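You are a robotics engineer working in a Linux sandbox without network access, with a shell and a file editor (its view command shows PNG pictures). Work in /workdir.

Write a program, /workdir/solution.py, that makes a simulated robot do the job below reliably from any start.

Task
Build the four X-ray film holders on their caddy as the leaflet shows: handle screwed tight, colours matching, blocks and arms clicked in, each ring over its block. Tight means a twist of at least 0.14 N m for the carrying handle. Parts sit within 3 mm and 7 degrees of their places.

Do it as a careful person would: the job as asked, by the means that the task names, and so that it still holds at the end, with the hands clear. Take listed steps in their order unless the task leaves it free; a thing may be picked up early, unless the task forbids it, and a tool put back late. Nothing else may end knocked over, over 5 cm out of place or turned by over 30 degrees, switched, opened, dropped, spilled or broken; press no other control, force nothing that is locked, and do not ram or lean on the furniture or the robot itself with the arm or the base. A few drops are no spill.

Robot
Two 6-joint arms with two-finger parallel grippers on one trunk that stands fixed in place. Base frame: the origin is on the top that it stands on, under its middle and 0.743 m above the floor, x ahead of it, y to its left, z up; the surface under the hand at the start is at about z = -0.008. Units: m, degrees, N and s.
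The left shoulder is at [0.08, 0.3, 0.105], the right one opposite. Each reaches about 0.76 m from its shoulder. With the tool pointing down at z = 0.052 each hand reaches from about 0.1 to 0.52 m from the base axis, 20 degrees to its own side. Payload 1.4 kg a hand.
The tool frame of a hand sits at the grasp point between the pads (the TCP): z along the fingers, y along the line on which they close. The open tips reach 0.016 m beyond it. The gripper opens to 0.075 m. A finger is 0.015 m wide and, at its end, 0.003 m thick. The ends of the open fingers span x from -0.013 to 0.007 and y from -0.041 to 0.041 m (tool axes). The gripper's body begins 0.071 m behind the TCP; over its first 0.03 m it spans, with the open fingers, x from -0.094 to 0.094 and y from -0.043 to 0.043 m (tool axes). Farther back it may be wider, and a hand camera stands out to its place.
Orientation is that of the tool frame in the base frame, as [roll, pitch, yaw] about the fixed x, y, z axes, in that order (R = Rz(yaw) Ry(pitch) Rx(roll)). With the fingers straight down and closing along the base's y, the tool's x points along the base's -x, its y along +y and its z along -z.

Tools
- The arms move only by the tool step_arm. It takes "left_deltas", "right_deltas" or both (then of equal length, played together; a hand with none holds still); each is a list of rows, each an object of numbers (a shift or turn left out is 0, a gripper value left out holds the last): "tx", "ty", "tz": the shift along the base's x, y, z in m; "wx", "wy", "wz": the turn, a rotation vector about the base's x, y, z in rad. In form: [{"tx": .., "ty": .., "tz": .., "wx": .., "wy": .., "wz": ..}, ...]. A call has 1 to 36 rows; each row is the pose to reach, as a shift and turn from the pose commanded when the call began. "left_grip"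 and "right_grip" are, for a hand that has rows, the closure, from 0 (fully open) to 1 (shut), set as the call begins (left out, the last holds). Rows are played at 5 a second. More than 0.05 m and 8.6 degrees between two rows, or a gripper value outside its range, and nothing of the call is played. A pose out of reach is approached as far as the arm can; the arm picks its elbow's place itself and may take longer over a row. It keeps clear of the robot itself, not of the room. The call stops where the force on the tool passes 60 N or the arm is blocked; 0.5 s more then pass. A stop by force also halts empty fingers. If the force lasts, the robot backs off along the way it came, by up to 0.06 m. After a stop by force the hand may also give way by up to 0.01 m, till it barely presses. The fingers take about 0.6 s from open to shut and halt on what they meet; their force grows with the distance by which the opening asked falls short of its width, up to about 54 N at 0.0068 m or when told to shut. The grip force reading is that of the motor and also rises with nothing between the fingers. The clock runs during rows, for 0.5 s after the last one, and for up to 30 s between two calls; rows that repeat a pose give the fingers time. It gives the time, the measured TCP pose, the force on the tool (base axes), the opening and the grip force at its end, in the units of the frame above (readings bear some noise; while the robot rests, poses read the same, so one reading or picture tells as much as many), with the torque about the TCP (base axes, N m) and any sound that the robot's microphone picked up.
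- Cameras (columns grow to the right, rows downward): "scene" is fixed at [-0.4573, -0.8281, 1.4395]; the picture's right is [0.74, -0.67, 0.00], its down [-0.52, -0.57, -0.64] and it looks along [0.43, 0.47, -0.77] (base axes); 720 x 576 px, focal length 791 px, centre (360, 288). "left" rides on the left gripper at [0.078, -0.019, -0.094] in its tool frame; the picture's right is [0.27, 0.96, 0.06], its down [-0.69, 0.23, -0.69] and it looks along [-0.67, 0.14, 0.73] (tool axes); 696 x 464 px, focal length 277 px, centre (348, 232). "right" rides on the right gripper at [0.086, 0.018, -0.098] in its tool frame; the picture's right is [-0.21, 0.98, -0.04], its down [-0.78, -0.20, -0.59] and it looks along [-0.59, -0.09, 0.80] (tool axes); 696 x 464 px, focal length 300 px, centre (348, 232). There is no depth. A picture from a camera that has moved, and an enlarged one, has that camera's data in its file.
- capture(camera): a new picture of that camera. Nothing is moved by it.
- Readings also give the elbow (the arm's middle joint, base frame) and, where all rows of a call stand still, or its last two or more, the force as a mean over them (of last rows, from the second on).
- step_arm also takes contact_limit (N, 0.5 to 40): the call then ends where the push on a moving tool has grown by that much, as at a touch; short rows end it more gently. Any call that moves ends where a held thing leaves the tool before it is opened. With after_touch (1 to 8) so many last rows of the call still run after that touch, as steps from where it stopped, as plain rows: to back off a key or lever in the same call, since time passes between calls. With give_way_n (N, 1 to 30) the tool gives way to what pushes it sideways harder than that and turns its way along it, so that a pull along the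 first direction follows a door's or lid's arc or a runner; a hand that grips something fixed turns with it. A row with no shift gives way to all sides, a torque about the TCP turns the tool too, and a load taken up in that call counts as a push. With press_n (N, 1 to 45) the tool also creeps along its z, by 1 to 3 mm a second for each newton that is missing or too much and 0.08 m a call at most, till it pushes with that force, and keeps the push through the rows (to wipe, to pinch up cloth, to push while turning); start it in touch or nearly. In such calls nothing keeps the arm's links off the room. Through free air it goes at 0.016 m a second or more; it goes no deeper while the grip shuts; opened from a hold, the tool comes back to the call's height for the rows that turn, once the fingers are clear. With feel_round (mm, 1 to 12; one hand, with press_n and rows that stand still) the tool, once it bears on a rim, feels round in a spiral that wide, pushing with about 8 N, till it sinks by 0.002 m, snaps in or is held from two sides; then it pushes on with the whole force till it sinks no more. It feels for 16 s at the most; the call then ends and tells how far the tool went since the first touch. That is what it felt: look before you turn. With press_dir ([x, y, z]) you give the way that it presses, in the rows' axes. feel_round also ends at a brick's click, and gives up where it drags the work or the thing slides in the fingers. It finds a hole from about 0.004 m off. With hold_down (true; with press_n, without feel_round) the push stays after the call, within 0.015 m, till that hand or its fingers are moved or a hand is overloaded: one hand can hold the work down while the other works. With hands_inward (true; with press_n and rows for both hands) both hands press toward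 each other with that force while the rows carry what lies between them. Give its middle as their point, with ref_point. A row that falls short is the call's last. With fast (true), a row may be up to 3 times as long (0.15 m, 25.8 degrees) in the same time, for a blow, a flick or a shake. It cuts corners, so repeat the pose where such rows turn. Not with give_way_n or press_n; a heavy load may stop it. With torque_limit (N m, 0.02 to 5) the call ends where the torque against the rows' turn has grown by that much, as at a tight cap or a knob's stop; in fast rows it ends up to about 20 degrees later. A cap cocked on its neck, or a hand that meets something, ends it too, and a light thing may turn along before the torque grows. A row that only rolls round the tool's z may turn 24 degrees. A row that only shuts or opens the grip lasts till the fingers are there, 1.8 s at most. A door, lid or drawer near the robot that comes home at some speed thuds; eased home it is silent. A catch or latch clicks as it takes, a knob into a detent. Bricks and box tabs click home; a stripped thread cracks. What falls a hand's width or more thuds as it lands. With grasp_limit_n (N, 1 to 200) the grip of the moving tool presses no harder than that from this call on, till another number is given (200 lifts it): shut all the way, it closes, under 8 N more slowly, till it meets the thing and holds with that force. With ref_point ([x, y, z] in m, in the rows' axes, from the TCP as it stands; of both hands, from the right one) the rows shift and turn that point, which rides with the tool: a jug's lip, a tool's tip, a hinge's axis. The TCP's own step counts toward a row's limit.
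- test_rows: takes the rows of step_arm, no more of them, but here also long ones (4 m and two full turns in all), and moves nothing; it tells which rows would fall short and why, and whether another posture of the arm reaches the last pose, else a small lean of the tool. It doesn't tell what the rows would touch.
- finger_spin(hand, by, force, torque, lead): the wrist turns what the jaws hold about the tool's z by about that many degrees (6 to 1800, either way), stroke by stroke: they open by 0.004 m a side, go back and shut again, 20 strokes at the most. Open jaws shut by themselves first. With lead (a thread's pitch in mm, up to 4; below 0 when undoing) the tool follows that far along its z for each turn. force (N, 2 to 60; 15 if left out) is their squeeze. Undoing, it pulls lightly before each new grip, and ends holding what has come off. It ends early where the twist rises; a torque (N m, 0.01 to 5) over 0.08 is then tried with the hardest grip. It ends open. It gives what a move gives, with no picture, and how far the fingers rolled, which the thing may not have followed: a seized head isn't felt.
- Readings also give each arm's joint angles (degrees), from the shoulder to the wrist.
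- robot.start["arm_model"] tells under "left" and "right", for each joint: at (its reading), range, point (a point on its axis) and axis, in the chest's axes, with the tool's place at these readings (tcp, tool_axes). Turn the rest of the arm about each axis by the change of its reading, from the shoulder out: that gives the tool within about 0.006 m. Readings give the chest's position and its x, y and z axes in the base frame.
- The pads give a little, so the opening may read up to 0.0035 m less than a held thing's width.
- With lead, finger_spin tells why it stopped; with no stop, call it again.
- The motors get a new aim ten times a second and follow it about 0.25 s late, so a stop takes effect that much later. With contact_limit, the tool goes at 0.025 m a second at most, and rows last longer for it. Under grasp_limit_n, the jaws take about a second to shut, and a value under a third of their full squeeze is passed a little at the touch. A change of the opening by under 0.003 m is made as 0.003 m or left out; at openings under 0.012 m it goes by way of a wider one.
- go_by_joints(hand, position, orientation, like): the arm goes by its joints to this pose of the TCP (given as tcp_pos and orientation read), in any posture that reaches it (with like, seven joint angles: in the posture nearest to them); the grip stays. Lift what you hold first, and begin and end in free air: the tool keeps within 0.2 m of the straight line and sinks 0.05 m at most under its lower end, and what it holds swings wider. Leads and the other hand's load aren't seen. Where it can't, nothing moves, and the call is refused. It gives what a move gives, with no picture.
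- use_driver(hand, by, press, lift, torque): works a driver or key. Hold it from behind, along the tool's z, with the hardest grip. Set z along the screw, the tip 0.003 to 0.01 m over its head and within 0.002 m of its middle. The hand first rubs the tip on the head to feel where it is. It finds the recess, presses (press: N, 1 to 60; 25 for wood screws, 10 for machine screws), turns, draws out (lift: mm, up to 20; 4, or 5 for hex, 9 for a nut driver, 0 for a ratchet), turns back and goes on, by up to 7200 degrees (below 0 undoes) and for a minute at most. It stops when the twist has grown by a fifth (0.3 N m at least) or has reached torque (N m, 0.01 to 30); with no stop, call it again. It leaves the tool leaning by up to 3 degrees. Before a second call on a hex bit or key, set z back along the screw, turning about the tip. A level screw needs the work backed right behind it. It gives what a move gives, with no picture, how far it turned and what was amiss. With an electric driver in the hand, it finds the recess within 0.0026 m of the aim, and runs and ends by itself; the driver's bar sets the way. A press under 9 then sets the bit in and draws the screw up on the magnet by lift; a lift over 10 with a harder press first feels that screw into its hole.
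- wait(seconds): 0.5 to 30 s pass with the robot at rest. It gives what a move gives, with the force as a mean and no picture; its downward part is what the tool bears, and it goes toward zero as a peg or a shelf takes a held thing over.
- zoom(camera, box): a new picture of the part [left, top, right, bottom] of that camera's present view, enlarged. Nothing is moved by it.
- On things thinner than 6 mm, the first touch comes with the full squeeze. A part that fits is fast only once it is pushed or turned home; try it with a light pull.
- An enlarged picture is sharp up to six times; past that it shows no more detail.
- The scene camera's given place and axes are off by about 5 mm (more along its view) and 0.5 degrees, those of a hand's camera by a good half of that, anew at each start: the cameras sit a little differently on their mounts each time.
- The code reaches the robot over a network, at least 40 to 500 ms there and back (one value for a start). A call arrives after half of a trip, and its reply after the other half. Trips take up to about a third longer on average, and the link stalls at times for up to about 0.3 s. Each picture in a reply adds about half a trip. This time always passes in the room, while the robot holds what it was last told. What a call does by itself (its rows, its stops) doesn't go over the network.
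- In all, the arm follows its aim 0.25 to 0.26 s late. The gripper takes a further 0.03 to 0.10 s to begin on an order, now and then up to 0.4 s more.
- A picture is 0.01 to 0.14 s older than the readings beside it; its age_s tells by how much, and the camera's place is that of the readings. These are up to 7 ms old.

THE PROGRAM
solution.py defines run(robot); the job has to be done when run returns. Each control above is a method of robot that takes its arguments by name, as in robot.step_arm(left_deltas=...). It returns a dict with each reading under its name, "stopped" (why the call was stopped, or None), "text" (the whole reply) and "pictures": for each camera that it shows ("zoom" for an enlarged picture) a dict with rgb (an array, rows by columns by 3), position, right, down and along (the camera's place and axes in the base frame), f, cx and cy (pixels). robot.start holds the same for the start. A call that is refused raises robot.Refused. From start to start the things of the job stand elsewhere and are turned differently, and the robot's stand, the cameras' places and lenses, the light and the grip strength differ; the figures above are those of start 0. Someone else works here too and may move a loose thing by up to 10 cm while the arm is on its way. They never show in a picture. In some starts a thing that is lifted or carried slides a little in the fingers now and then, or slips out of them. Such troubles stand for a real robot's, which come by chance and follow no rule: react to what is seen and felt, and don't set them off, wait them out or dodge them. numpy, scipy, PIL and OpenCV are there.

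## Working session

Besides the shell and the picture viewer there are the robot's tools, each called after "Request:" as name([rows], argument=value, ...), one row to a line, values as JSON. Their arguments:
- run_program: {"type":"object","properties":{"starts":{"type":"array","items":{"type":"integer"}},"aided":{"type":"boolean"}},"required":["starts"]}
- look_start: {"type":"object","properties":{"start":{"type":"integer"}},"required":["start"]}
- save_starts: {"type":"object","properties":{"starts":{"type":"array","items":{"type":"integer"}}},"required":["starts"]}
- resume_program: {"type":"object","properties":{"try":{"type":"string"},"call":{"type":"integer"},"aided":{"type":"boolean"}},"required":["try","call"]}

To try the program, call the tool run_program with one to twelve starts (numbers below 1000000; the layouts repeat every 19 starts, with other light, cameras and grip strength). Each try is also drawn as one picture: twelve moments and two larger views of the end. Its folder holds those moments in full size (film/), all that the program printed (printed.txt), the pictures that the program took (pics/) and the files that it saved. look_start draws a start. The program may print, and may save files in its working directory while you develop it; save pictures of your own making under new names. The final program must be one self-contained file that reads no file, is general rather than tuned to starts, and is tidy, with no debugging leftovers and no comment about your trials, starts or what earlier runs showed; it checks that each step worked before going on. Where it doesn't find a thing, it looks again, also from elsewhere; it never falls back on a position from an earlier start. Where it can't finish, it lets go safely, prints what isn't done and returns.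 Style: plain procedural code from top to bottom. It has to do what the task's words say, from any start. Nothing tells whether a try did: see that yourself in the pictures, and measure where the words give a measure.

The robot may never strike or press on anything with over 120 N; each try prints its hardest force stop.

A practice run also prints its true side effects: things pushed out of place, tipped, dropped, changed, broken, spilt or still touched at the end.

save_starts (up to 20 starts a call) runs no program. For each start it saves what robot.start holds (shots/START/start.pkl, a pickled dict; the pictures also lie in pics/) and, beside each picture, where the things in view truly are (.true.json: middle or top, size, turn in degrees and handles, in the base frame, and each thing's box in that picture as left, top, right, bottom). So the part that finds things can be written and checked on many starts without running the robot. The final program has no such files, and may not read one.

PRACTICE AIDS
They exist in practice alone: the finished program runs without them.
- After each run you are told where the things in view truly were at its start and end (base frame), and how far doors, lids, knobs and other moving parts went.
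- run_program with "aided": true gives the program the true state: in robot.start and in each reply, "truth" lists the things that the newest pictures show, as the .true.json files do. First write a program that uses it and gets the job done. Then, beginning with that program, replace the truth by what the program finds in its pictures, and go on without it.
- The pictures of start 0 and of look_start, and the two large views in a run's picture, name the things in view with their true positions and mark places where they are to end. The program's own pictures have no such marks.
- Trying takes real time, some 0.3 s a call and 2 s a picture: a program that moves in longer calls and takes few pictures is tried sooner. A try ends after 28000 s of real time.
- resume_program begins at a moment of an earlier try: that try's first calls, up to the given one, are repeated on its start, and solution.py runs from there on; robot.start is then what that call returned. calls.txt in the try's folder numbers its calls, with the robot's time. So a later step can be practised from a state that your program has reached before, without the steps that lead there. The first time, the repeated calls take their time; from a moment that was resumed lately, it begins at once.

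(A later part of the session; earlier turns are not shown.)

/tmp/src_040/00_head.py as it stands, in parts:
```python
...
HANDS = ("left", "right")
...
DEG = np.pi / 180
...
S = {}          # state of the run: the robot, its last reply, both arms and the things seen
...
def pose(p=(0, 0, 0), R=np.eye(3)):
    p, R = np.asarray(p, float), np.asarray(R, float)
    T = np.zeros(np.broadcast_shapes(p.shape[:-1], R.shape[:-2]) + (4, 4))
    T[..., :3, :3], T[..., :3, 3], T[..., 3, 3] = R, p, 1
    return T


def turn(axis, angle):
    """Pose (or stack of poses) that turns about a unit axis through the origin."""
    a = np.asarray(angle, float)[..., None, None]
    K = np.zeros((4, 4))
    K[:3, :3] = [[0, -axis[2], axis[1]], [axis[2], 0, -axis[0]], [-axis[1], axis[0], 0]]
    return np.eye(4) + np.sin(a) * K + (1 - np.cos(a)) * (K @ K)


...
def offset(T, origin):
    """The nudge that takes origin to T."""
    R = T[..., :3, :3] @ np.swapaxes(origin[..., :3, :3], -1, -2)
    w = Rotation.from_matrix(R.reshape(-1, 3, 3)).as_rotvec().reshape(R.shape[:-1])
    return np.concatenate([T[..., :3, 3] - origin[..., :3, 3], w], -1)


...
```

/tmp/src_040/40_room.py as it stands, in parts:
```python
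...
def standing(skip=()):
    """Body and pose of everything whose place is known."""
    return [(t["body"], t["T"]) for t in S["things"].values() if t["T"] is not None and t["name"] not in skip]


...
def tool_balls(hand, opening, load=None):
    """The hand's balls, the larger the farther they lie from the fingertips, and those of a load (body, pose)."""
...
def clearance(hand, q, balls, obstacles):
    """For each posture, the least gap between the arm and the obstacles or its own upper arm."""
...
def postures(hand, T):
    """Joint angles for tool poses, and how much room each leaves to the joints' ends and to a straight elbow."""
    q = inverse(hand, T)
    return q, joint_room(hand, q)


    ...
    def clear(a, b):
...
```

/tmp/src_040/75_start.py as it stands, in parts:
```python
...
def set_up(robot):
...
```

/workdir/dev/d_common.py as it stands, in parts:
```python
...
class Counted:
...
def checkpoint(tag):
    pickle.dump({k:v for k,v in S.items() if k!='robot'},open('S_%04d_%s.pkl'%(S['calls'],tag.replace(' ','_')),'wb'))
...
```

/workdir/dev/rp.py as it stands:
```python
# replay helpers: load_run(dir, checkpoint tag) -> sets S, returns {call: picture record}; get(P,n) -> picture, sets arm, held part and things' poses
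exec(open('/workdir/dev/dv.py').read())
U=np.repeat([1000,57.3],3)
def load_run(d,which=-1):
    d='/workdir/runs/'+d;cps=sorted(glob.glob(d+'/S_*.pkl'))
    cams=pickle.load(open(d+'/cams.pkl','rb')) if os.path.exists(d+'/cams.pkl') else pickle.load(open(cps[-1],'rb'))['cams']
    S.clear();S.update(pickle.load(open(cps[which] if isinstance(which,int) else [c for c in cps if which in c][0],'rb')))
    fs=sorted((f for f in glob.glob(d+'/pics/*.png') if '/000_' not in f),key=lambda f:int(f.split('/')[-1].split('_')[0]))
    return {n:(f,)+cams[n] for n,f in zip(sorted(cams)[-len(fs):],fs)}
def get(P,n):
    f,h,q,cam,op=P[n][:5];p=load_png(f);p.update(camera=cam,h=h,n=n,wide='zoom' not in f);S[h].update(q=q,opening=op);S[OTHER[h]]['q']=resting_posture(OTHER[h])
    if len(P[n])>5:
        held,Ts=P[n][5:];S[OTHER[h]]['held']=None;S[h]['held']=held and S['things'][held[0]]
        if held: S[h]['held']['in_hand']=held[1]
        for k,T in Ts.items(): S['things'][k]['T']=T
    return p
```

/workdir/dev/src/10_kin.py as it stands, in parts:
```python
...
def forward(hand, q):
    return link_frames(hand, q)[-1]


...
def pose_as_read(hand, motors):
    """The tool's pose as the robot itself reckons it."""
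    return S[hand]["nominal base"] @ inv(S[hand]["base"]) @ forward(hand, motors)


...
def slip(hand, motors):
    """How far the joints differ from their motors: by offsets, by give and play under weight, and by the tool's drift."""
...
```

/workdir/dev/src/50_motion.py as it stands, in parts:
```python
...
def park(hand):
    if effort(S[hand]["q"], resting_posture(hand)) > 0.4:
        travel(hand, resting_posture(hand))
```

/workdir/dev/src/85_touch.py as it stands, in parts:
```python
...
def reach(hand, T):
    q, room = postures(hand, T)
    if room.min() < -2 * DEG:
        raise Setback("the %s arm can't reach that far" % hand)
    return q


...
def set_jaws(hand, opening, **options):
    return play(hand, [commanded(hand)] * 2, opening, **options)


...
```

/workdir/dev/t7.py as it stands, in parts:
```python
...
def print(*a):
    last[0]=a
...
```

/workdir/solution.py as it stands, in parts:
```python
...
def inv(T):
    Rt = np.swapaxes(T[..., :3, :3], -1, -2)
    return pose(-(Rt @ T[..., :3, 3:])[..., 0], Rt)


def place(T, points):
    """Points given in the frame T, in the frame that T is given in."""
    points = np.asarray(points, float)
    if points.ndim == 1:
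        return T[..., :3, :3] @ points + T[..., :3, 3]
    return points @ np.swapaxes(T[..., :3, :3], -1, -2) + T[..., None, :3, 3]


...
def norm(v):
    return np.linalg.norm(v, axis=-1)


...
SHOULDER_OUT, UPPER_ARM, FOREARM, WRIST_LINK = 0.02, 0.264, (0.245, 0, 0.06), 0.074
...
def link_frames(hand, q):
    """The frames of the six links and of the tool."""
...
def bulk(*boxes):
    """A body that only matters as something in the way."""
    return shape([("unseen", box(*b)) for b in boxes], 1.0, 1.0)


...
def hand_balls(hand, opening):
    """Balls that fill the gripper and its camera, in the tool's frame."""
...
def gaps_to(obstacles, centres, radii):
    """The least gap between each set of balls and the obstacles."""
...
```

View /workdir/runs/043_start22/film.png

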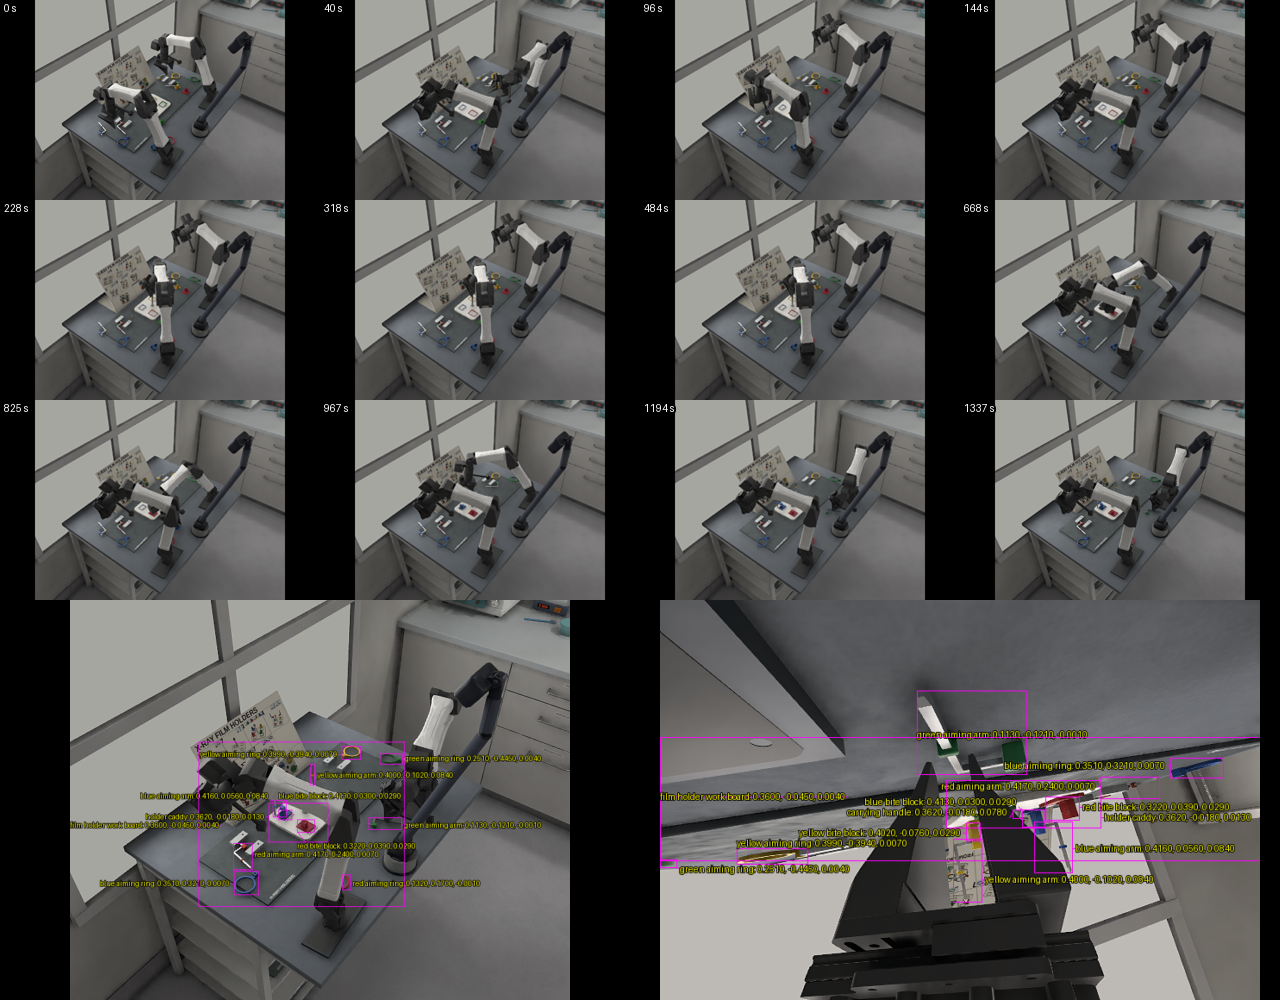

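```bash
cd /workdir/dev && cat src/65_calib.py | sed -n 1,50p; cat d_probe.py; cat > t8.py <<'EOF'
exec(open('rp.py').read())
import re
for f in sorted(glob.glob('/workdir/runs/0[2-4]*/texts.txt')):
    d=f.split('/')[3];t=open(f).read()
    ev=[(int(b.split()[0]),re.search(r"(\w+) hand out of reach.*row (\d+): the arm would meet.*short by ([\d.]+)",b)) for b in t.split('== ')[1:]]
    ev=[(n,m) for n,m in ev if m]
    if not ev or d<'029': continue
    S.clear();S.update(pickle.load(open(sorted(glob.glob('/workdir/runs/'+d+'/S_*.pkl'))[-1],'rb')))
    for h in HANDS: S[h].setdefault('drift',np.zeros(3))
    rec={r[0]:r for r in pickle.load(open('/workdir/runs/'+d+'/rec.pkl','rb'))}
    for n,m in ev:
        h=m[1];mo=rec[n][3];q=mo+slip(h,mo)
        g=[clearance(h,q[None],tool_balls(h,rec[n][5]),[(S['things'][k]['body'],S['things'][k]['T'])] if k else [])[0]*1000 for k in ('mast','left foot','right foot','')]
        T=pose_as_read(h,mo)
        print(d,n,h[0],'short',m[3],'tcp',(T[:3,3]*1000).round(),'true',(forward(h,q)[:3,3]*1000).round(),'q',(mo/DEG).round(),'gaps',np.round(g),'op %.0f'%(rec[n][5]*1000))
EOF
python3 t8.py
```

```text
# ---------------------------------------------------------------- calibration

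# Rows: drift of the tool and tilt of the arm's foot, nudge of the camera, joint offsets, joint give per metre of lever.
ARM_USUAL = np.array([[0, 0, 0, 0, -0.85 * DEG, 0], [0] * 6, [0, 0, 0.5 * DEG, 0, 0, 0],
                      np.array([0, -1.6, 0.2, -3, -3, 0]) * DEG])
ARM_DOUBT = np.array([[2 * MM, 1.5 * MM, 1.5 * MM, 0.3 * DEG, 0.5 * DEG, 0], [2 * MM, 2 * MM, 4 * MM] + [0.3 * DEG] * 3,
                      np.array([0.6, 0.4, 0.5, 2.5, 1.2, 2]) * DEG, np.array([0, 0.5, 0.8, 1.1, 2, 0.5]) * DEG])
USUAL_SCALE, SCALE_DOUBT = 0.97, 0.04


def whitening(information, shift, swing):
    """The matrix that turns a pose's error into independent errors of size one."""
    spread = np.linalg.inv(information + np.eye(6)) + np.diag(np.repeat([shift, swing], 3) ** 2)
    return np.linalg.inv(np.linalg.cholesky(spread))


def set_arm_errors(hand, values):
    """Sets the arm's model from errors counted in units of their doubt. The drift counts from the first posture."""
    whole, camera, offsets, give = ARM_USUAL + ARM_DOUBT * values.reshape(4, 6)
    arm, first = S[hand], S[hand]["first motors"]
    arm.update(base=nudged(arm["nominal base"], np.r_[0, 0, 0, whole[3:]]), mount=nudged(arm["nominal mount"], camera),
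               offsets=offsets, give=give, drift=np.zeros(3))
    arm["drift"] = whole[:3] + (pose_as_read(hand, first) - forward(hand, first + slip(hand, first)))[:3, 3]


def set_up_arm(hand, start):
    """Reads the arm's build, and finds its fingers in the first picture."""
    model, shot = start["arm_model"][hand], start["pictures"][hand]
    foot = pose(np.add(start["chest position"], [*model["point"][0][:2], model["point"][1][2]]))
    limits = np.sort(angles_of(hand, np.array(model["range"]).T), 0)
    useful = np.array([[-125, -180, -62, -180, -75, -180], [125, 180, 180, 180, 75, 180]]) * DEG
    S[hand] = {"nominal base": foot, "base": foot, "limits": np.clip(limits, *useful), "held": None,
               "ends": limits + [[0.3 * DEG], [-0.3 * DEG]], "heading": np.zeros(6), "adrift": True}
    motors = read_joints(hand, start)
    picture = prepared(shot, inv(pose_as_read(hand, motors)) @ camera_pose(shot))
    fingers = shape(finger_solids(start[hand + "_opening"] / MM), 1.0)
    fits = [fit([(picture, [])], fingers, pose(shift * MM), 5 * MM, [3 * MM] * 3 + [0.003] * 3, pose())
            for shift in np.array([(0, 0, 0), (3, 0, 3), (-3, 0, -3), (0, 4, 0), (0, -4, 0)])]
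    T, share, information = max(fits, key=lambda found: found[1])
    S[hand].update({"nominal mount": picture["camera"], "command": motors, "first motors": motors,
                    "lens": {key: picture[key] for key in ("f", "centre", "size")},
                    "fingers seen": (inv(picture["camera"]) @ T, whitening(information * (share > 0.85), 0.4 * MM, 0.1))})
    set_arm_errors(hand, np.zeros(24))


def sighting(hand, picture, T, information):
    arm = S[hand]
    return dict(hand=hand, motors=arm["motors"] - BACKLASH * arm["heading"], scale=S["scale"],
                seen=inv(picture["camera"]) @ T, weights=whitening(information, 0.35 * MM, 0.07 * DEG))

def main(robot):
    robot=Counted(robot);set_up(robot);out=[]
    for h in HANDS:
      set_jaws(h,0.03)
      b=S[h]['base'][:3,3];n=60000
      d=DICE.uniform(.07,.16,n);a=DICE.uniform(-1.3,1.3,n)
      T=pose([b[0],b[1],0])@turn(Z,a)@pose(np.c_[d,0*d,DICE.uniform(0,.06,n)])@turn(Z,DICE.uniform(-1.5,1.5,n))@turn(Y,(180+DICE.uniform(0,65,n))*DEG)@turn(Z,DICE.uniform(-2.2,2.2,n))
      q,room=postures(h,T);q=q[room>3*DEG][:4000];bl=tool_balls(h,0.03)
      g=clearance(h,q,bl,[]);f=clearance(h,q,bl,[(S['things'][h+' foot']['body'],S['things'][h+' foot']['T'])])
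      for i in np.flatnonzero((f>-.012)&(f<.022))[:200]:
        row=offset(pose_as_read(h,q[i]),pose_as_read(h,S[h]['command']))
        r=robot.r.test_rows(**{h+'_deltas':[dict(zip(("tx","ty","tz","wx","wy","wz"),row.tolist()))]})
        out.append((h,q[i],g[i],f[i],r['text']))
    pickle.dump(out,open('probe.pkl','wb'));checkpoint('x')
029_start14 188 l short 0.005 tcp [243. 114.  41.] true [239. 123.  35.] q [-70. -15.  58.  33.  27. 112.] gaps [30. 30. 30. 30.] op 12
029_start14 189 l short 0.005 tcp [244. 114.  41.] true [239. 123.  35.] q [-70. -15.  58.  33.  27. 112.] gaps [30. 30. 30. 30.] op 12
029_start14 190 l short 0.004 tcp [244. 114.  41.] true [239. 123.  35.] q [-70. -15.  58.  33.  27. 112.] gaps [30. 30. 30. 30.] op 12
029_start14 191 l short 0.003 tcp [244. 114.  41.] true [239. 123.  35.] q [-70. -15.  58.  33.  27. 112.] gaps [30. 30. 30. 30.] op 12
030_start22 421 l short 0.004 tcp [169. 275.  76.] true [173. 276.  75.] q [  9. -37.  51.  72.  -3. -50.] gaps [13. 13. 13. 13.] op 39
030_start25 248 l short 0.004 tcp [175. 295.  10.] true [164. 286.  11.] q [ 20. -24.  61.  57. -28.  62.] gaps [9. 1. 9. 9.] op 0Traceback (most recent call last):
  File "/workdir/dev/t8.py", line 8, in <module>
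    S.clear();S.update(pickle.load(open(sorted(glob.glob('/workdir/runs/'+d+'/S_*.pkl'))[-1],'rb')))
                                        ~~~~~~~~~~~~~~~~~~~~~~~~~~~~~~~~~~~~~~~~~~~~~~~~^^^^
IndexError: list index out of range
```

```bash
cd /workdir/dev && ./lg 043_start22 85 402 | cut -c1-140 | awk 'NR<50 || NR%12==0' | head -90; cat src/92_screw.py
```

```text
85 down [ 0.36 0.4 -0.55 0.19 0.13 -0. ]
86 shut [ 0.35 0.32 -1.06 0.07 0.16 0.18] open 25.8 27.1
91 hand [-0.57 -0.15 1.4 -0.17 0.32 0.19] 0.96 6
91 work [-0.34 -0.1 0.12 -0.05 -0.02 -0.06] 0.99
92 line [-0.08 -0.45 -6.26] [-0.28 -1.11 0.8 -0.46 0.31 0.54] [ 1.12 0.58 -4.94 4.36 -1.71 -1.68]
94 work [-0.12 -0.87 0.58 -0.08 -0.01 -0.08] 0.99
94 miss [0.05 0.42 7.91] [0.63 0.34 0.19]
95 in [-0.47 0.94 2.35 0.38 0.21 0.18] [3.3, -3.7, 3.6]
97 !! {'stopped': 'stopped in row 16 (left hand): the torque grew by the amount asked; the commanded pose is now the
97 !! {'stopped in row 16 (left hand)': 'the torque grew by the amount asked; the commanded pose is now the measured
98 sync left
98 stroke 14 15 0 0.01 [0.2, -0.5, 1.3] 0.0258
103 twist [0.04, 0.06, 0.05] inf
105 twist [0.06] 0.402
110 !! {'stopped': 'stopped in row 3 (left hand): the torque grew by the amount asked; the commanded pose is now the 
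110 !! {'stopped in row 3 (left hand)': 'the torque grew by the amount asked; the commanded pose is now the measured 
111 sync left
111 stroke 1 19 112 0.03 [-0.8, 1.1, 0.5] 0.0258
116 twist [0.06, 0.03, 0.05] inf
133 twist [0.06, 0.08, 0.06, 0.08, 0.06, 0.06, 0.09, 0.08, 0.09, 0.06, 0.06, 0.07, 0.06, 0.05, 0.04, 0.04] 0.402
138 !! {'stopped': 'stopped in row 4 (left hand): the torque grew by the amount asked; the commanded pose is now the 
138 !! {'stopped in row 4 (left hand)': 'the torque grew by the amount asked; the commanded pose is now the measured 
139 sync left
139 stroke 2 19 157 0.03 [-0.6, -1.1, -1.4] 0.0258
144 twist [0.06, 0.05, 0.03] inf
161 twist [0.09, 0.03, 0.05, 0.11, 0.09, 0.08, 0.08, 0.05, 0.08, 0.05, 0.08, 0.05, 0.12, 0.08, 0.11, 0.09] 0.402
166 !! {'stopped': 'stopped in row 3 (left hand): the torque grew by the amount asked; the commanded pose is now the 
166 !! {'stopped in row 3 (left hand)': 'the torque grew by the amount asked; the commanded pose is now the measured 
167 sync left
167 stroke 0 19 210 -0.02 [-0.3, -0.2, -0.8] 0.0258
172 twist [0.04, 0.03, 0.01] inf
189 twist [-0.01, 0.11, 0.09, 0.11, 0.04, 0.11, 0.08, 0.03, 0.05, 0.11, 0.07, 0.05, 0.05, 0.02, 0.09, 0.05] 0.402
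194 stroke 19 19 247 0.09 [-7.1, 4.5, 0.1] 0.0258
199 !! {'stopped': 'stopped in row 3 (left hand): the torque grew by the amount asked; the commanded pose is now the 
199 !! {'stopped in row 3 (left hand)': 'the torque grew by the amount asked; the commanded pose is now the measured 
200 sync left
200 stroke 1 19 390 0.03 [-0.5, -1.1, -0.6] 0.0258
205 twist [0.03, -0.02, 0.02] inf
222 twist [0.03, 0.09, 0.07, 0.05, 0.1, 0.02, 0.08, 0.1, 0.11, 0.1, 0.05, 0.1, 0.07, 0.04, 0.12, 0.06] 0.402
227 stroke 19 19 435 0.08 [-6.3, 3.5, 0.7] 0.0258
232 stroke 19 19 578 0.06 [0.2, 0.0, 4.5] 0.0258
237 !! {'stopped': 'stopped in row 5 (left hand): the torque grew by the amount asked; the commanded pose is now the 
237 !! {'stopped in row 5 (left hand)': 'the torque grew by the amount asked; the commanded pose is now the measured 
238 sync left
238 stroke 2 19 720 0.04 [0.1, -0.6, -0.2] 0.0258
243 twist [0.02, 0.05, 0.06] inf
260 twist [0.07, 0.04, 0.08, 0.09, 0.07, 0.1, 0.08, 0.11, 0.12, 0.01, 0.09, 0.07, 0.08, 0.06, 0.1, 0.05] 0.402
265 stroke 19 19 772 0.05 [-4.4, 3.2, 2.1] 0.0261
270 stroke 19 19 915 0.06 [0.6, -1.5, 3.7] 0.0261
309 twist [0.07, 0.05, 0.08] inf
365 twist [0.05, 0.05, 0.04] inf
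401 plan left w20 lean +8>+7 SEAT [0.2 0.1|0.0 0.1]
# ---------------------------------------------------------------- screwing

STROKE_STEP = 7.5 * DEG
KNOB_SPARE = 8 * MM
TIGHT = 0.14         # N m
SCREW_PUSH = 5       # N


def round_stud(T, angles):
    stud = pose(S["things"]["caddy"]["T"][:3, 3])
    return stud @ turn(Z, angles) @ inv(stud) @ T


def free_arc(hand, T, step, count=32):
    """The postures through which the open hand can swing round the stud from a pose, in so many steps at most."""
    q, room = postures(hand, round_stud(T, step * np.arange(count + 1)))
    balls = tool_balls(hand, S[hand]["held"]["width"] + 2 * KNOB_SPARE)
    gaps = clearance(hand, np.nan_to_num(q), balls, in_the_way(hand, ["handle"]))
    return q[:1 + ((room > 3 * DEG) & (gaps > 6 * MM))[1:].cumprod().sum()]


def led(hand, q, force):
    """Commands that take the arm along postures against its friction while it pushes down."""
    leads = DEAD_BAND * np.clip(np.diff(q, axis=0) / (0.3 * DEG), -1, 1)
    return [posture + lead + strain(hand, posture, force, np.zeros(3)) for posture, lead in zip(q[1:], leads)]


def creep(hand, opening, count, limit=np.inf):
    """Turns on in small steps, until the twist passes the limit. Returns the twists that were read."""
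    twists = []
    set_jaws(hand, opening, grasp_limit_n=200)
    for aim in led(hand, free_arc(hand, tool_pose(hand), -2 * DEG, count), 0 if opening else SCREW_PUSH):
        if max(twists, default=0) > limit or not play(hand, [aim] * 3):
            break
        twists.append(S["reply"][hand + "_torque"][2])
    print("   twist", twists, limit)
    return np.array(twists)


def is_tight(hand, wide):
    """Tells whether the handle withstands well over the twist asked for, beyond the friction of the empty wrist."""
    play(hand, [S[hand]["q"]] * 2)
    friction = creep(hand, wide, 3).max(initial=0.15)
    twists = creep(hand, 0, 16, friction + 1.8 * TIGHT) - friction
    return (twists > 1.8 * TIGHT).any() or (twists > 1.1 * TIGHT).sum() > 5


def screw_tight(hand, part):
    """Turns the handle on stroke by stroke, until it is tight."""
    T, wide, turned = tool_pose(hand), part["width"] + 2 * KNOB_SPARE, 0.0
    for _ in range(36):
        set_jaws(hand, 0, grasp_limit_n=36)
        check_grip(hand)
        q = free_arc(hand, T, -STROKE_STEP)
        ran_free = len(q) < 2 or play(hand, led(hand, q, SCREW_PUSH), torque_limit=1.2 * TIGHT)
        print("   stroke", effort(q, S[hand]["q"]).argmin(), len(q) - 1, round(turned / DEG), S["reply"][hand + "_torque"][2], S["reply"][hand + "_wrist_force"], S[hand]["opening"])
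        S["tight"] = (not ran_free or S["reply"][hand + "_torque"][2] > 1.4 * TIGHT) and is_tight(hand, wide)
        if S["tight"]:
            print("   tight", round(turned / DEG), S["reply"][hand + "_torque"][2])
            return
        steps = effort(q, S[hand]["q"]).argmin()
        turned += steps * STROKE_STEP
        if turned > 2600 * DEG:
            break
        play(hand, [S[hand]["q"]] * 2, wide)
        T = pose(place(on_caddy(0, 0, KNOB), 1.5 * MM * Z), forward(hand, q[steps])[:3, :3]) @ pose(-KNOB_PINCH * MM)
        q = free_arc(hand, T, STROKE_STEP)
        play(hand, [q[0], *led(hand, q, 0)])
        T = forward(hand, q[-1])
        if abs(T[2, 3] - tool_pose(hand)[2, 3]) > 2 * MM:
            shift(hand, (T[2, 3] - tool_pose(hand)[2, 3]) * Z)
    raise Setback("the handle did not get tight")
```

```bash
cd /workdir/dev && sed -i "s/if not ev or d<'029': continue/if not ev or d<'040': continue/" t8.py && python3 t8.py; grep -n "foot\"\|\"mast\"" src/*.py | cut -c1-220; ls ../runs/*/probe.pkl; sed -n 72,100p src/80_plan.py
```

```text
041_start74 195 l short 0.004 tcp [276. 221.  44.] true [276. 224.  43.] q [-25. -22.  52.  34.  12. -20.] gaps [30. 30. 30. 30.] op 12
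041_start74 196 l short 0.003 tcp [276. 221.  44.] true [276. 224.  43.] q [-25. -22.  52.  34.  12. -20.] gaps [30. 30. 30. 30.] op 12
041_start74 197 l short 0.006 tcp [276. 221.  44.] true [276. 224.  43.] q [-25. -22.  52.  34.  12. -20.] gaps [30. 30. 30. 30.] op 12
042_start74 195 l short 0.004 tcp [276. 221.  44.] true [276. 224.  43.] q [-25. -22.  52.  34.  12. -20.] gaps [30. 30. 30. 30.] op 12
043_start14 587 r short 0.006 tcp [ 158. -348.   64.] true [ 160. -340.   63.] q [-35. -40.  53.  70.  -7.  56.] gaps [11. 11.  4. 11.] op 23
043_start22 493 l short 0.006 tcp [169. 274.  50.] true [169. 276.  48.] q [ 17. -27.  55.  66. -10. -41.] gaps [10. 10. 10. 10.] op 39
043_start22 498 l short 0.007 tcp [165. 272.  83.] true [164. 274.  83.] q [ 11. -37.  49.  74.  -5. -48.] gaps [8. 8. 8. 8.] op 39
043_start22 728 r short 0.004 tcp [ 114. -144.   18.] true [ 111. -142.   19.] q [ 93. -35.  65.  47. -35.  77.] gaps [30. 30. 13. 30.] op 20
043_start22 734 r short 0.003 tcp [ 114. -146.   18.] true [ 112. -144.   19.] q [ 93. -35.  65.  47. -35.  76.] gaps [30. 30. 12. 30.] op 20
043_start22 740 r short 0.004 tcp [ 114. -146.   18.] true [ 111. -144.   19.] q [ 93. -35.  65.  47. -35.  76.] gaps [30. 30. 12. 30.] op 20
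043_start22 761 r short 0.004 tcp [ 114. -146.   20.] true [ 111. -144.   20.] q [ 93. -35.  65.  48. -35.  77.] gaps [30. 30. 12. 30.] op 20
043_start22 769 r short 0.003 tcp [ 114. -146.   19.] true [ 112. -144.   20.] q [ 93. -35.  65.  47. -36.  77.] gaps [30. 30. 12. 30.] op 20
043_start22 776 r short 0.004 tcp [ 114. -145.   19.] true [ 111. -143.   20.] q [ 93. -35.  65.  47. -35.  76.] gaps [30. 30. 13. 30.] op 20
043_start22 787 r short 0.004 tcp [ 106. -167.   22.] true [ 104. -162.   22.] q [ 87. -28.  59.  60.   1. -94.] gaps [30. 30. 17. 30.] op 0
043_start22 797 r short 0.004 tcp [ 115. -146.   20.] true [ 112. -144.   20.] q [ 93. -35.  65.  47. -36.  76.] gaps [30. 30. 12. 30.] op 20
043_start25 257 l short 0.004 tcp [171. 341.  24.] true [175. 333.  27.] q [ 35.  -2.  47.  62. -10.  -3.] gaps [4. 4. 4. 4.] op 39
043_start25 263 l short 0.005 tcp [169. 340.  28.] true [173. 332.  32.] q [ 36.  -3.  47.  63. -10.  -3.] gaps [3. 3. 3. 3.] op 39
043_start36 180 l short 0.023 tcp [271. 376. 101.] true [270. 375. 100.] q [ 19. -53.  63.  28.   2.  -1.] gaps [11. 11. 11. 11.] op 28
043_start36 182 l short 0.006 tcp [270. 377. 100.] true [270. 376.  99.] q [ 19. -53.  63.  28.   2.  -1.] gaps [11. 11. 11. 11.] op 28
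043_start74 629 l short 0.003 tcp [282. 221.  66.] true [280. 223.  65.] q [-30. -39.  63.  24.  20. -20.] gaps [30. 26. 30. 30.] op 12
src/70_find.py:278:    furniture = [(S["things"][name]["body"], S["things"][name]["T"]) for name in ("leaflet", "mast", "left foot", "right foot")]
src/75_start.py:16:        add_thing(hand + " foot", foot, pose(S[hand]["base"][:3, 3] * [1, 1, 0]))
src/75_start.py:18:    add_thing("mast", bulk(((-54, 54), (-54, 54), (-20, 65)), ((-200, 32), (-32, 32), (0, 700))), pose())
src/80_plan.py:132:    robot = standing(set(S["things"]) - {"mast", "left foot", "right foot"})
../runs/026_start0/probe.pkl
def crowding(hand, q, opening, part, poses):
    """The cost of the hand's nearness to other things, and to the part at its poses, over the steps of each way."""
    balls = tool_balls(hand, opening)
    tips = balls[:, 2] > -16 * MM
    obstacles = in_the_way(hand, [part["name"]], resting_posture(OTHER[hand]))
    T = forward(hand, q)
    tip_gap = gaps_to(obstacles, place(T.reshape(-1, 4, 4), balls[tips, :3]), balls[tips, 3])
    arm_gap = clearance(hand, q.reshape(-1, 6), balls[~tips], obstacles)
    own = [] if part["T"] is None else [(part["body"], pose())]
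    own_gap = gaps_to(own, place((inv(poses) @ T).reshape(-1, 4, 4), balls[:, :3]), balls[:, 3])
    shut = hand_balls(hand, opening - 2 * SPARE + 3 * MM)
    pad_gap = gaps_to(own, place(inv(poses) @ T[0], shut[:, :3]), shut[:, 3])
    cost = (squeeze_cost(tip_gap, 0.2 * MM, 2.5 * MM) + 1.5 * squeeze_cost(arm_gap, MM, 12 * MM)
            + squeeze_cost(own_gap, 0.5 * MM, 3 * MM))
    return np.where(pad_gap > 0, cost.reshape(q.shape[:2]).max(0), np.inf)


def hold_costs(part, poses, lifts, wanted=True):
    """For poses of a part, the cost of each hand holding it there by each grasp; inf where that was not found possible."""
    grasps, widths, costs, _ = part["grasps"]
    total = np.full((len(poses), len(HANDS), len(grasps)), np.inf)
    heights = np.einsum("nc,gck->ngk", poses[:, 2], grasps)
    likely = ((heights[..., 2] < -0.25) & (np.abs(heights[..., 1]) < 0.65)
              & ((heights @ HAND_CORNERS.T).min(-1) > S["things"]["table"]["T"][2, 3]))
    for h, hand in enumerate(HANDS):
        i, g = DICE.permutation(np.argwhere(likely & np.broadcast_to(wanted, total.shape)[:, h]))[:20000].T
        T = poses[i] @ grasps[g]
        rise = np.broadcast_to(lifts, len(poses))[i, None] * way_out(T)
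        q, room = postures(hand, pose(np.multiply.outer([0, 0.4, 1], rise)) @ T)
```

```bash
cd /workdir/dev && sed -n 8,22p src/75_start.py; python3 - <<'EOF'
import pickle,re,collections
o=pickle.load(open('/workdir/runs/026_start0/probe.pkl','rb'))
c=collections.Counter(re.sub(r'-?[\d.]+','N',r[4]) for r in o)
for k,v in c.most_common(6): print(v,k[:500])
EOF
sed -n 55,70p src/80_plan.py; grep -n "clearance(" src/*.py | wc -l
```

```text
    add_thing("unknown", bulk(((-2000, 2000), (-2000, 2000), (-300, 0))), None if height is None else pose(height * Z))


def set_up(robot):
    S.update(robot=robot, things={}, scale=USUAL_SCALE, clicked=False, tight=False)
    for hand in HANDS:
        set_up_arm(hand, robot.start)
        foot = bulk(((-47, 47), (-110, 110), (-20, 38)), ((-48, 48), (-48, 48), (0, 140)))
        add_thing(hand + " foot", foot, pose(S[hand]["base"][:3, 3] * [1, 1, 0]))
    read_arms(robot.start)
    add_thing("mast", bulk(((-54, 54), (-54, 54), (-20, 65)), ((-200, 32), (-32, 32), (0, 700))), pose())
    add_thing("table", bulk(((-2000, 2000), (-2000, 2000), (-300, 0))), pose())
    add_thing("leaflet", bulk(((0, 200), (-290, 290), (-10, 315))), pose([0.445, 0.03, 0]) @ turn(Y, 30 * DEG))
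    add_thing("caddy", shape(caddy_solids(), S["scale"]), None, lost=False)
    keep_above(0.145)
237 every row is in reach
25 left hand would fall short: row N (row N: the arm would meet the robot's body; short by N m and N degrees; no clear posture reaches the last pose from here)
23 left hand would fall short: row N (row N: the arm would meet the robot's body; short by N m and N degrees; no clear posture reaches the last pose from here; it does with the tool turned by [N, N, N] degrees about the base axes)
23 right hand would fall short: row N (row N: the arm would meet the robot's body; short by N m and N degrees; no clear posture reaches the last pose from here; it does with the tool turned by [N, N, N] degrees about the base axes)
22 right hand would fall short: row N (row N: the arm would meet the robot's body; short by N m and N degrees; no clear posture reaches the last pose from here)
17 right hand would fall short: row N (row N: joint N at its end (N is at the shoulder); short by N m and N degrees; another posture of the arm reaches the last pose)
    return [((0, 0, 8), along_y, 13.8, 0, 0), ((0, 0, 12), along_x, 13.8, 0.3, 0)] + wall


def make_grasps(part):
    """All ways to hold a part: the tool's poses in its frame, the widths, and the two costs."""
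    rows = [(pose(np.array(point) * S["scale"] * MM) @ closing @ turn(Z, flip * DEG) @ turn(Y, lean * DEG)
             @ pose([-x * MM, 0, -z * MM]), width * S["scale"] * MM, cost + loose, mounting)
            for point, closing, width, cost, mounting in grip_sites(part["kind"], part["colour"])
            for flip in (0, 180) for lean in np.arange(0, 360, 7.5)
            for x, z, loose in ([(KNOB_PINCH[0], KNOB_PINCH[2], 0.0)] if part["kind"] == "handle" else PINCHES)]
    return [np.array(column) for column in zip(*rows)]


def squeeze_cost(gap, least, ample):
    return np.where(gap < least, np.inf, np.clip((ample - gap) / (ample - least), 0, 1) ** 2)

16
```

```bash
cd /workdir/dev && cat > d_probe2.py <<'EOF'
def main(robot):
    robot=Counted(robot);set_up(robot);out=[];D=np.random.default_rng(int(abs(robot.start['left_tcp_pos'][0])*1e4))
    for h in HANDS: park(h)
    for h in HANDS:
      for op in (0.0001,0.02,0.045):
        set_jaws(h,op)
        b=S[h]['base'][:3,3];n=150000
        d=D.uniform(.05,.26,n);a=D.uniform(-2.1,2.1,n)
        T=pose([b[0],b[1],0])@turn(Z,a)@pose(np.c_[d,0*d,-0.02+0.2*D.uniform(0,1,n)**1.7])@turn(Z,D.uniform(-1.8,1.8,n))@turn(Y,(180+D.uniform(-50,70,n))*DEG)@turn(Z,D.uniform(-2.6,2.6,n))
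        q,room=postures(h,T);q=q[room>3*DEG][:12000];bl=tool_balls(h,op)
        g=clearance(h,q,bl,standing(set(S['things'])-{'mast','left foot','right foot'}))
        for i in np.flatnonzero((g>-.008)&(g<.026))[:220]:
            row=offset(pose_as_read(h,q[i]),pose_as_read(h,S[h]['command']))
            r=robot.r.test_rows(**{h+'_deltas':[dict(zip(("tx","ty","tz","wx","wy","wz"),row.tolist()))]})
            out.append((h,q[i],op,g[i],r['text']))
        print(h,op,len(out))
    pickle.dump(out,open('probe.pkl','wb'));checkpoint('x')
EOF
./mk d_probe2.py
```

```text
(no output)
```

Request:
run_program(starts=[0,1], aided=true)

```text
start 0: the program ran to its end; ended at 447 s after 1332 calls; force stops 0; side effects: none; picture: runs/044_start0/film.png
truly, at the start (base frame, m): blue aiming ring middle [0.439, 0.355, 0.007], turned -138.0 degrees; yellow aiming ring middle [0.406, -0.342, 0.007], turned 7.0 degrees; red aiming ring middle [0.178, 0.389, 0.004], turned 93.0 degrees; green aiming ring middle [0.274, -0.374, 0.006], turned -88.0 degrees; carrying handle middle [0.375, 0.196, 0.064], turned 35.0 degrees; blue bite block middle [0.172, 0.293, 0.007], turned 154.0 degrees; blue aiming arm middle [0.472, 0.261, 0.004], turned 175.0 degrees; yellow bite block middle [0.319, -0.224, 0.015], turned -146.0 degrees; yellow aiming arm middle [0.487, -0.374, 0.004], turned 83.0 degrees; red bite block middle [0.27, 0.284, 0.015], turned 26.0 degrees; red aiming arm middle [0.331, 0.423, 0.003], turned -143.0 degrees; green bite block middle [0.075, -0.144, 0.008], turned 168.0 degrees; green aiming arm middle [0.498, -0.241, 0.004], turned -176.0 degrees; holder caddy middle [0.341, 0.046, 0.013], turned -89.0 degrees; film holder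 work board middle [0.341, 0.019, 0.003], turned -89.0 degrees; leaflet middle [0.605, 0.036, 0.125], turned -88.0 degrees
truly, at the end (base frame, m): blue aiming ring middle [0.439, 0.355, 0.007], turned -138.0 degrees; yellow aiming ring middle [0.406, -0.342, 0.007], turned 7.0 degrees; red aiming ring middle [0.178, 0.389, 0.004], turned 93.0 degrees; green aiming ring middle [0.274, -0.374, 0.006], turned -88.0 degrees; carrying handle middle [0.375, 0.196, 0.064], turned 35.0 degrees; blue bite block middle [0.172, 0.293, 0.007], turned 154.0 degrees; blue aiming arm middle [0.472, 0.261, 0.004], turned 175.0 degrees; yellow bite block middle [0.319, -0.224, 0.015], turned -146.0 degrees; yellow aiming arm middle [0.487, -0.374, 0.004], turned 83.0 degrees; red bite block middle [0.27, 0.284, 0.015], turned 26.0 degrees; red aiming arm middle [0.331, 0.423, 0.003], turned -143.0 degrees; green bite block middle [0.075, -0.144, 0.008], turned 168.0 degrees; green aiming arm middle [0.498, -0.241, 0.004], turned -176.0 degrees

start 1: the program ran to its end; ended at 106 s after 1332 calls; force stops 0; side effects: none; picture: runs/044_start1/film.png
truly, at the start (base frame, m): blue aiming ring middle [0.518, 0.293, 0.005], turned 174.0 degrees; yellow aiming ring middle [0.371, -0.449, 0.001], turned -174.0 degrees; red aiming ring middle [0.151, -0.4, 0.002], turned -175.0 degrees; green aiming ring middle [0.281, 0.299, 0.005], turned 164.0 degrees; carrying handle middle [0.402, 0.107, 0.06], turned -148.0 degrees; blue bite block middle [0.169, 0.09, 0.002], turned 47.0 degrees; blue aiming arm middle [0.351, 0.205, 0.005], turned -1.0 degrees; yellow bite block middle [0.474, -0.382, 0.006], turned 82.0 degrees; yellow aiming arm middle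 [0.379, -0.368, 0.005], turned 32.0 degrees; red bite block middle [0.161, 0.182, 0.006], turned 176.0 degrees; red aiming arm middle [0.455, 0.218, 0.005], turned -11.0 degrees; green bite block middle [0.215, -0.211, 0.013], turned -102.0 degrees; green aiming arm middle [0.308, -0.185, 0.005], turned -126.0 degrees; leaflet middle [0.603, -0.112, 0.124], turned -99.0 degrees; film holder work board middle [0.348, -0.042, 0.002], turned -97.0 degrees; holder caddy middle [0.351, -0.016, 0.011], turned -97.0 degrees
truly, at the end (base frame, m): blue aiming ring middle [0.518, 0.293, 0.005], turned 174.0 degrees; yellow aiming ring middle [0.371, -0.449, 0.001], turned -174.0 degrees; red aiming ring middle [0.151, -0.4, 0.002], turned -175.0 degrees; green aiming ring middle [0.281, 0.299, 0.005], turned 164.0 degrees; carrying handle middle [0.402, 0.107, 0.06], turned -148.0 degrees; blue bite block middle [0.169, 0.09, 0.002], turned 47.0 degrees; blue aiming arm middle [0.351, 0.205, 0.005], turned -1.0 degrees; yellow bite block middle [0.474, -0.382, 0.006], turned 82.0 degrees; yellow aiming arm middle [0.379, -0.368, 0.005], turned 32.0 degrees; red aiming arm middle [0.455, 0.218, 0.005], turned -11.0 degrees; green bite block middle [0.215, -0.211, 0.013], turned -102.0 degrees; green aiming arm middle [0.308, -0.185, 0.005], turned -126.0 degrees; leaflet middle [0.603, -0.112, 0.124], turned -99.0 degrees
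```

```bash
cd /workdir/dev && cp /tmp/final_040.py ../solution.py; cat > g1.py <<'EOF'
exec(open('rp.py').read())
import re,collections
S.update(pickle.load(open(glob.glob('/workdir/runs/044_start0/S_*')[0],'rb')))
O=sum((pickle.load(open('/workdir/runs/044_start%d/probe.pkl'%k,'rb')) for k in (0,1)),[])
def lab(t):
    if 'every row' in t or 'another posture' in t: return 0
    if 'meet the robot' in t: return 1
    return -1
H=np.array([o[0] for o in O]);Q=np.array([o[1] for o in O]);OP=np.array([o[2] for o in O]);L=np.array([lab(o[4]) for o in O])
ALT=np.array(['another posture' in o[4] for o in O])
if __name__=='__main__':
  print(collections.Counter(L),ALT.sum())
  G=np.zeros((len(O),4));W=np.zeros((len(O),4),int)
  plate=bulk(((-47, 47), (-110, 110), (-20, 38)));col=bulk(((-48, 48), (-48, 48), (0, 140)))
  for i,(h,q,op,_,_) in enumerate(O):
    b=tool_balls(h,op);fr=link_frames(h,q);c=place(fr[6],b[:,:3]);F=S['things'][h+' foot']['T']
    for k,ob in enumerate([(plate,F),(col,F),(S['things']['mast']['body'],pose())]):
        g=gaps_to([ob],c[:,None],b[:,3:4]);G[i,k]=g.min();W[i,k]=g.argmin()
    a=place(inv(fr[1]),c);a[:,2]-=np.clip(a[:,2],0,UPPER_ARM);g=norm(a)-b[:,3]-.039;G[i,3]=g.min();W[i,3]=g.argmin()
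  b=hand_balls('left',0.02);grp=np.where(b[:,2]>-0.016,0,np.where(b[:,2]>-.05,1,np.where(b[:,2]>-.065,2,np.where(b[:,2]>-.08,3,np.where(b[:,0]<-.03,4,5)))))
  names=['tips','fingers','carriage','body','motor','camera'];k=G.argmin(1);g=G.min(1)*1000;w=grp[W[np.arange(len(O)),k]]
  edges=np.arange(-8,29,4);print(' '*20,edges)
  for kk,n in enumerate(['plate','column','mast','upper']):
    for ww in range(6):
        m=(k==kk)&(w==ww)&(L>=0)&~ALT
        if m.sum()>8: print('%-7s%-9s'%(n,names[ww]),' '.join('%2d/%-2d'%(L[m&(g>=a)&(g<a+4)].sum(),(m&(g>=a)&(g<a+4)).sum()) for a in edges[:-1]))
EOF
python3 g1.py
```

```text
Counter({np.int64(0): 2239, np.int64(1): 326, np.int64(-1): 75}) 421
                     [-8 -4  0  4  8 12 16 20 24 28]
plate  tips      26/47 11/34  9/36  3/36  6/35  2/26  2/26  1/33  0/24
plate  fingers   20/23  6/16  1/11  2/16  0/14  0/11  0/9   0/14  0/6 
plate  carriage  10/13  5/9   4/16  1/14  0/17  0/9   0/15  0/11  0/3 
plate  body       5/9   4/16  2/7   0/8   0/8   0/15  0/17  0/13  0/8 
plate  camera    12/17  7/14  5/11  4/17  2/20  0/17  0/16  0/21  0/7 
column tips       3/5   1/5   0/4   1/4   0/4   0/6   0/3   0/4   0/5 
column fingers    3/4   3/5   4/6   0/2   0/2   0/1   0/4   0/2   0/2 
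column carriage   5/8   4/4   1/11  0/6   0/11  0/6   0/8   0/8   0/5 
column body      15/19 10/25  1/12  5/22  0/16  1/20  0/21  0/8   0/11
column motor      1/1   0/2   0/2   0/1   0/5   0/2   0/1   0/2   0/6 
column camera    12/32  9/41  1/31  2/33  0/38  1/37  0/35  0/39  0/19
mast   tips       0/2   0/1   0/3   0/0   0/4   0/1   0/1   0/5   0/1 
mast   carriage   1/4   0/8   0/4   0/2   0/2   0/5   0/3   0/2   0/2 
mast   body       1/7   0/6   0/6   0/5   0/5   0/9   0/0   0/8   0/4 
mast   motor      0/0   0/0   0/0   0/0   0/1   0/3   0/2   0/1   0/2 
mast   camera     0/2   0/11  0/8   0/6   0/3   0/5   0/3   0/7   0/3 
upper  fingers    2/2   0/0   2/2   2/2   0/1   0/3   0/1   0/1   0/0 
upper  carriage   3/3   3/3   1/1   0/1   0/1   0/2   0/2   0/2   0/0 
upper  body       3/3   1/3   4/8   4/6   0/2   0/3   0/10  0/2   0/2 
upper  motor      0/0   2/2   0/2   0/2   0/0   0/0   0/0   0/1   0/2 
upper  camera    13/43  9/39  8/44  2/44  0/57  0/55  0/59  0/35  0/26
```

```bash
cd /workdir/dev && cat > g2.py <<'EOF'
__name__='x';exec(open('g1.py').read())
from scipy.optimize import minimize
m=(L>=0)&~ALT;Q=Q[m];H=H[m];OP=OP[m];L=L[m]
fr=link_frames('left',Q);F=inv(S['things']['left foot']['T'])@S['left']['nominal base']@inv(S['left']['base']);T=F@fr[6];U=F@fr[1]
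# failures where tips are the nearest thing to the plate
tip=place(T,[0,0,0.006])
pl=bulk(((-47, 47), (-110, 110), (-20, 38)))
b={op:tool_balls('left',op) for op in set(OP)}
rows=[]
for i in range(len(Q)):
    bb=tool_balls(H[i],OP[i]);c=place(T[i],bb[:,:3]);g=gaps_to([(S['things']['left foot']['body'],pose())],c[:,None],bb[:,3:4])
    if L[i] and g.min()>0.003 and g.min()<0.026 and bb[g.argmin(),2]>-.05: print(H[i][0],'op',OP[i],'gap %.0f'%(g.min()*1000),'ball at',(c[g.argmin()]*1000).round(),'tool',(bb[g.argmin(),:3]*1000).round(),'z',T[i][:3,2])
EOF
python3 g2.py
```

```text
l op 0.0001 gap 9 ball at [-9. 80. 49.] tool [-5. -1. 10.] z [-0.35 -0.35 -0.87]
l op 0.0001 gap 15 ball at [ -6. 100.  55.] tool [-5.  1. 10.] z [-0.05 -0.16 -0.99]
l op 0.0001 gap 5 ball at [ 54. -42.  93.] tool [ 6. -1. 10.] z [-0.22 -0.07 -0.97]
l op 0.02 gap 4 ball at [ 5. 99. 44.] tool [ 6. 11. 10.] z [-0.08  0.04 -1.  ]
l op 0.045 gap 3 ball at [35. 78. 44.] tool [-5. 23. 10.] z [-0.3  -0.43 -0.85]
l op 0.045 gap 21 ball at [35. 75. 61.] tool [ 6. 23. 10.] z [-0.48 -0.1  -0.87]
l op 0.045 gap 4 ball at [55. -4. 34.] tool [ 6. 23. 10.] z [-0.34  0.18 -0.92]
l op 0.045 gap 7 ball at [  28. -109.   47.] tool [ -5. -23.  10.] z [ 0.16  0.56 -0.81]
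l op 0.045 gap 17 ball at [-39.  88.  57.] tool [ 6. 23. 10.] z [-0.3  -0.33 -0.9 ]
l op 0.045 gap 3 ball at [ 6. 86. 44.] tool [  6. -23.  10.] z [-0.04 -0.45 -0.89]
r op 0.0001 gap 11 ball at [  36. -106.   51.] tool [-5. -1. 10.] z [-0.45  0.39 -0.8 ]
r op 0.0001 gap 9 ball at [ 57. -20. -12.] tool [ 6.  1. 10.] z [-0.34 -0.84 -0.43]
r op 0.02 gap 7 ball at [57. 12. 51.] tool [  6. -11.  10.] z [-0.4  -0.3  -0.87]
r op 0.045 gap 4 ball at [   2. -120.   41.] tool [  3.  28. -21.] z [ 0.55 -0.22 -0.81]
r op 0.045 gap 3 ball at [   9. -118.   43.] tool [-28.  28. -21.] z [-0.14  0.02 -0.99]
l op 0.0001 gap 3 ball at [ -8. -53.  54.] tool [ 6.  1. 10.] z [ 0.28  0.3  -0.91]
l op 0.02 gap 4 ball at [  -6. -125.   36.] tool [  0.  20. -42.] z [-0.15  0.18 -0.97]
l op 0.02 gap 19 ball at [  43. -103.   58.] tool [-5. 11. 10.] z [-0.37 -0.11 -0.92]
l op 0.045 gap 11 ball at [ 4. 97. 51.] tool [ -5. -23.  10.] z [-0.06 -0.47 -0.88]
l op 0.045 gap 4 ball at [ 28. -58. 142.] tool [  3.  28. -21.] z [ 0.03 -0.22 -0.98]
l op 0.045 gap 4 ball at [ 60. -78.  44.] tool [  0.  33. -42.] z [ 0.14 -0.2  -0.97]
l op 0.045 gap 5 ball at [ -21. -103.   45.] tool [ 6. 23. 10.] z [-0.05 -0.16 -0.99]
r op 0.02 gap 3 ball at [53. 37. 26.] tool [ 6. 11. 10.] z [-0.16 -0.34 -0.93]
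r op 0.02 gap 8 ball at [14. 84. 48.] tool [-5. 11. 10.] z [-0.23 -0.58 -0.78]
r op 0.045 gap 10 ball at [  16. -107.   50.] tool [-5. 23. 10.] z [-0.11  0.57 -0.82]
```

```bash
cd /workdir/dev && cat rec | head -20; ./rec 043_start22 747 753; sed -n 222,244p src/80_plan.py; sed -n 1,12p src/80_plan.py
```

```text
#!/usr/bin/env python3
import pickle,numpy as np,sys
np.set_printoptions(precision=2,suppress=True,linewidth=200)
for r in pickle.load(open('/workdir/runs/%s/rec.pkl'%sys.argv[1],'rb')):
    if int(sys.argv[2])<=r[0]<=int(sys.argv[3]): print(r[0],' '.join(str(r[4]).split()),r[5],r[7])
747 [-0.5 2.3 1.5 -0.04 -0.05 -0.04] 0.0 40.5
748 [ 0.3 0.8 1.2 -0.05 0. -0.02] 0.0 40.6
749 [-2.3 -1.2 4.9 0.04 -0.07 0. ] 0.0 40.0
750 [-11.9 -7.1 11.8 -0.02 0.05 0. ] 0.0 40.1
751 [-6.7 -0.2 11.4 -0.19 0.19 -0.04] 0.0 39.7
752 [-0.8 -0.3 -1.9 0.06 0.03 0.02] 0.0 39.9
753 [-0.8 -1.9 -2.4 0.07 -0.01 -0.01] 0.0 40.6
    anyhow = dict(steady, lying=pose(R=held_pose(hand)[None, :3, :3]), sways=np.array([DEG]))
    for held in (steady, anyhow):
        release, rest, costs, stands = stops_for(held, 6000)
        costs = costs + hold_costs(held, release, HOVER)[:, HANDS.index(hand), 0] + np.where(stands != "", np.inf, 0)
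        if np.isfinite(costs).any():
            return release[costs.argmin()], rest[costs.argmin()]
    raise Setback("there is no place to put the %s down" % part["name"])


def plan_sweep(part, count=6000):
    """The hand, the tool's first pose and its way for sweeping a part with shut fingers to where it is easier to hold."""
    balls, others = body_balls(part["body"]), standing([part["name"], "table"])
    ways = SWEEP * turn(Z, np.arange(0, 360, 15) * DEG)[:, :3, 0]
    swept = pose(np.multiply.outer([0.15, 0.35, 0.55, 0.75], ways)) @ part["T"]
    free = np.min([gaps_to(others, place(T, balls[:, :3]), balls[:, 3]) for T in swept], 0)
    handy = np.log1p(np.isfinite(hold_costs(part, swept[-1], HOVER)).sum((1, 2)))
    outward = norm(swept[-1, :, :2, 3] - [0.25, 0])
    k, heights = DICE.integers(len(ways), size=count), DICE.uniform(2 * MM, 14 * MM, count)
    tips = place(part["T"], balls[:, :3].mean(0)) - DICE.uniform(0, 0.65, (count, 1)) * ways[k]
    tips[:, 2] = place(part["T"], part["body"]["points"])[:, 2].min() + heights
    heading, lean, roll = DICE.uniform([0, 120, 0], [360, 180, 360], (count, 3)).T * DEG
    T = pose(tips) @ turn(Z, heading) @ turn(Y, lean) @ turn(Z, roll) @ pose(-FINGER[0, 0] * MM * Z)
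    steps = pose([np.tile(1.5 * HOVER * Z, (count, 1)), *np.multiply.outer([0, 0.33, 0.67, 1], ways[k])]) @ T
# ---------------------------------------------------------------- planning the grasps

SPARE = 4.5 * MM        # between each open finger and the part
HOVER = 24 * MM
SWEEP = 85 * MM
REGRASP_COST = 2.0
LEAN_IN_STAND = 6 * DEG
TIPPED_AT_RELEASE = {"handle": [0], "block": [0, 12, 25, 36], "arm": [0, 0, 0, 30, 60], "ring": [0, 0, 0, 30, 60, 75]}
ENTRY = {"handle": STUD_HIGH, "block": 4.8, "arm": PEG, "ring": ROD_TOP - COLLAR_TOP}
PINCHES = ((0.5, 3, 0), (1.5, 7, 0.1), (4, 9.5, 0.4), (-2, 9.5, 0.4))       # x and z on the pads, and a cost
KNOB, KNOB_PINCH = 124, np.array([-2, 0, -3])
HAND_CORNERS = np.c_[np.array([(7, 0, 12), (-4, 0, 12), (-93, 0, -55), (95, 0, -95)]) * MM, np.ones(4)]
```

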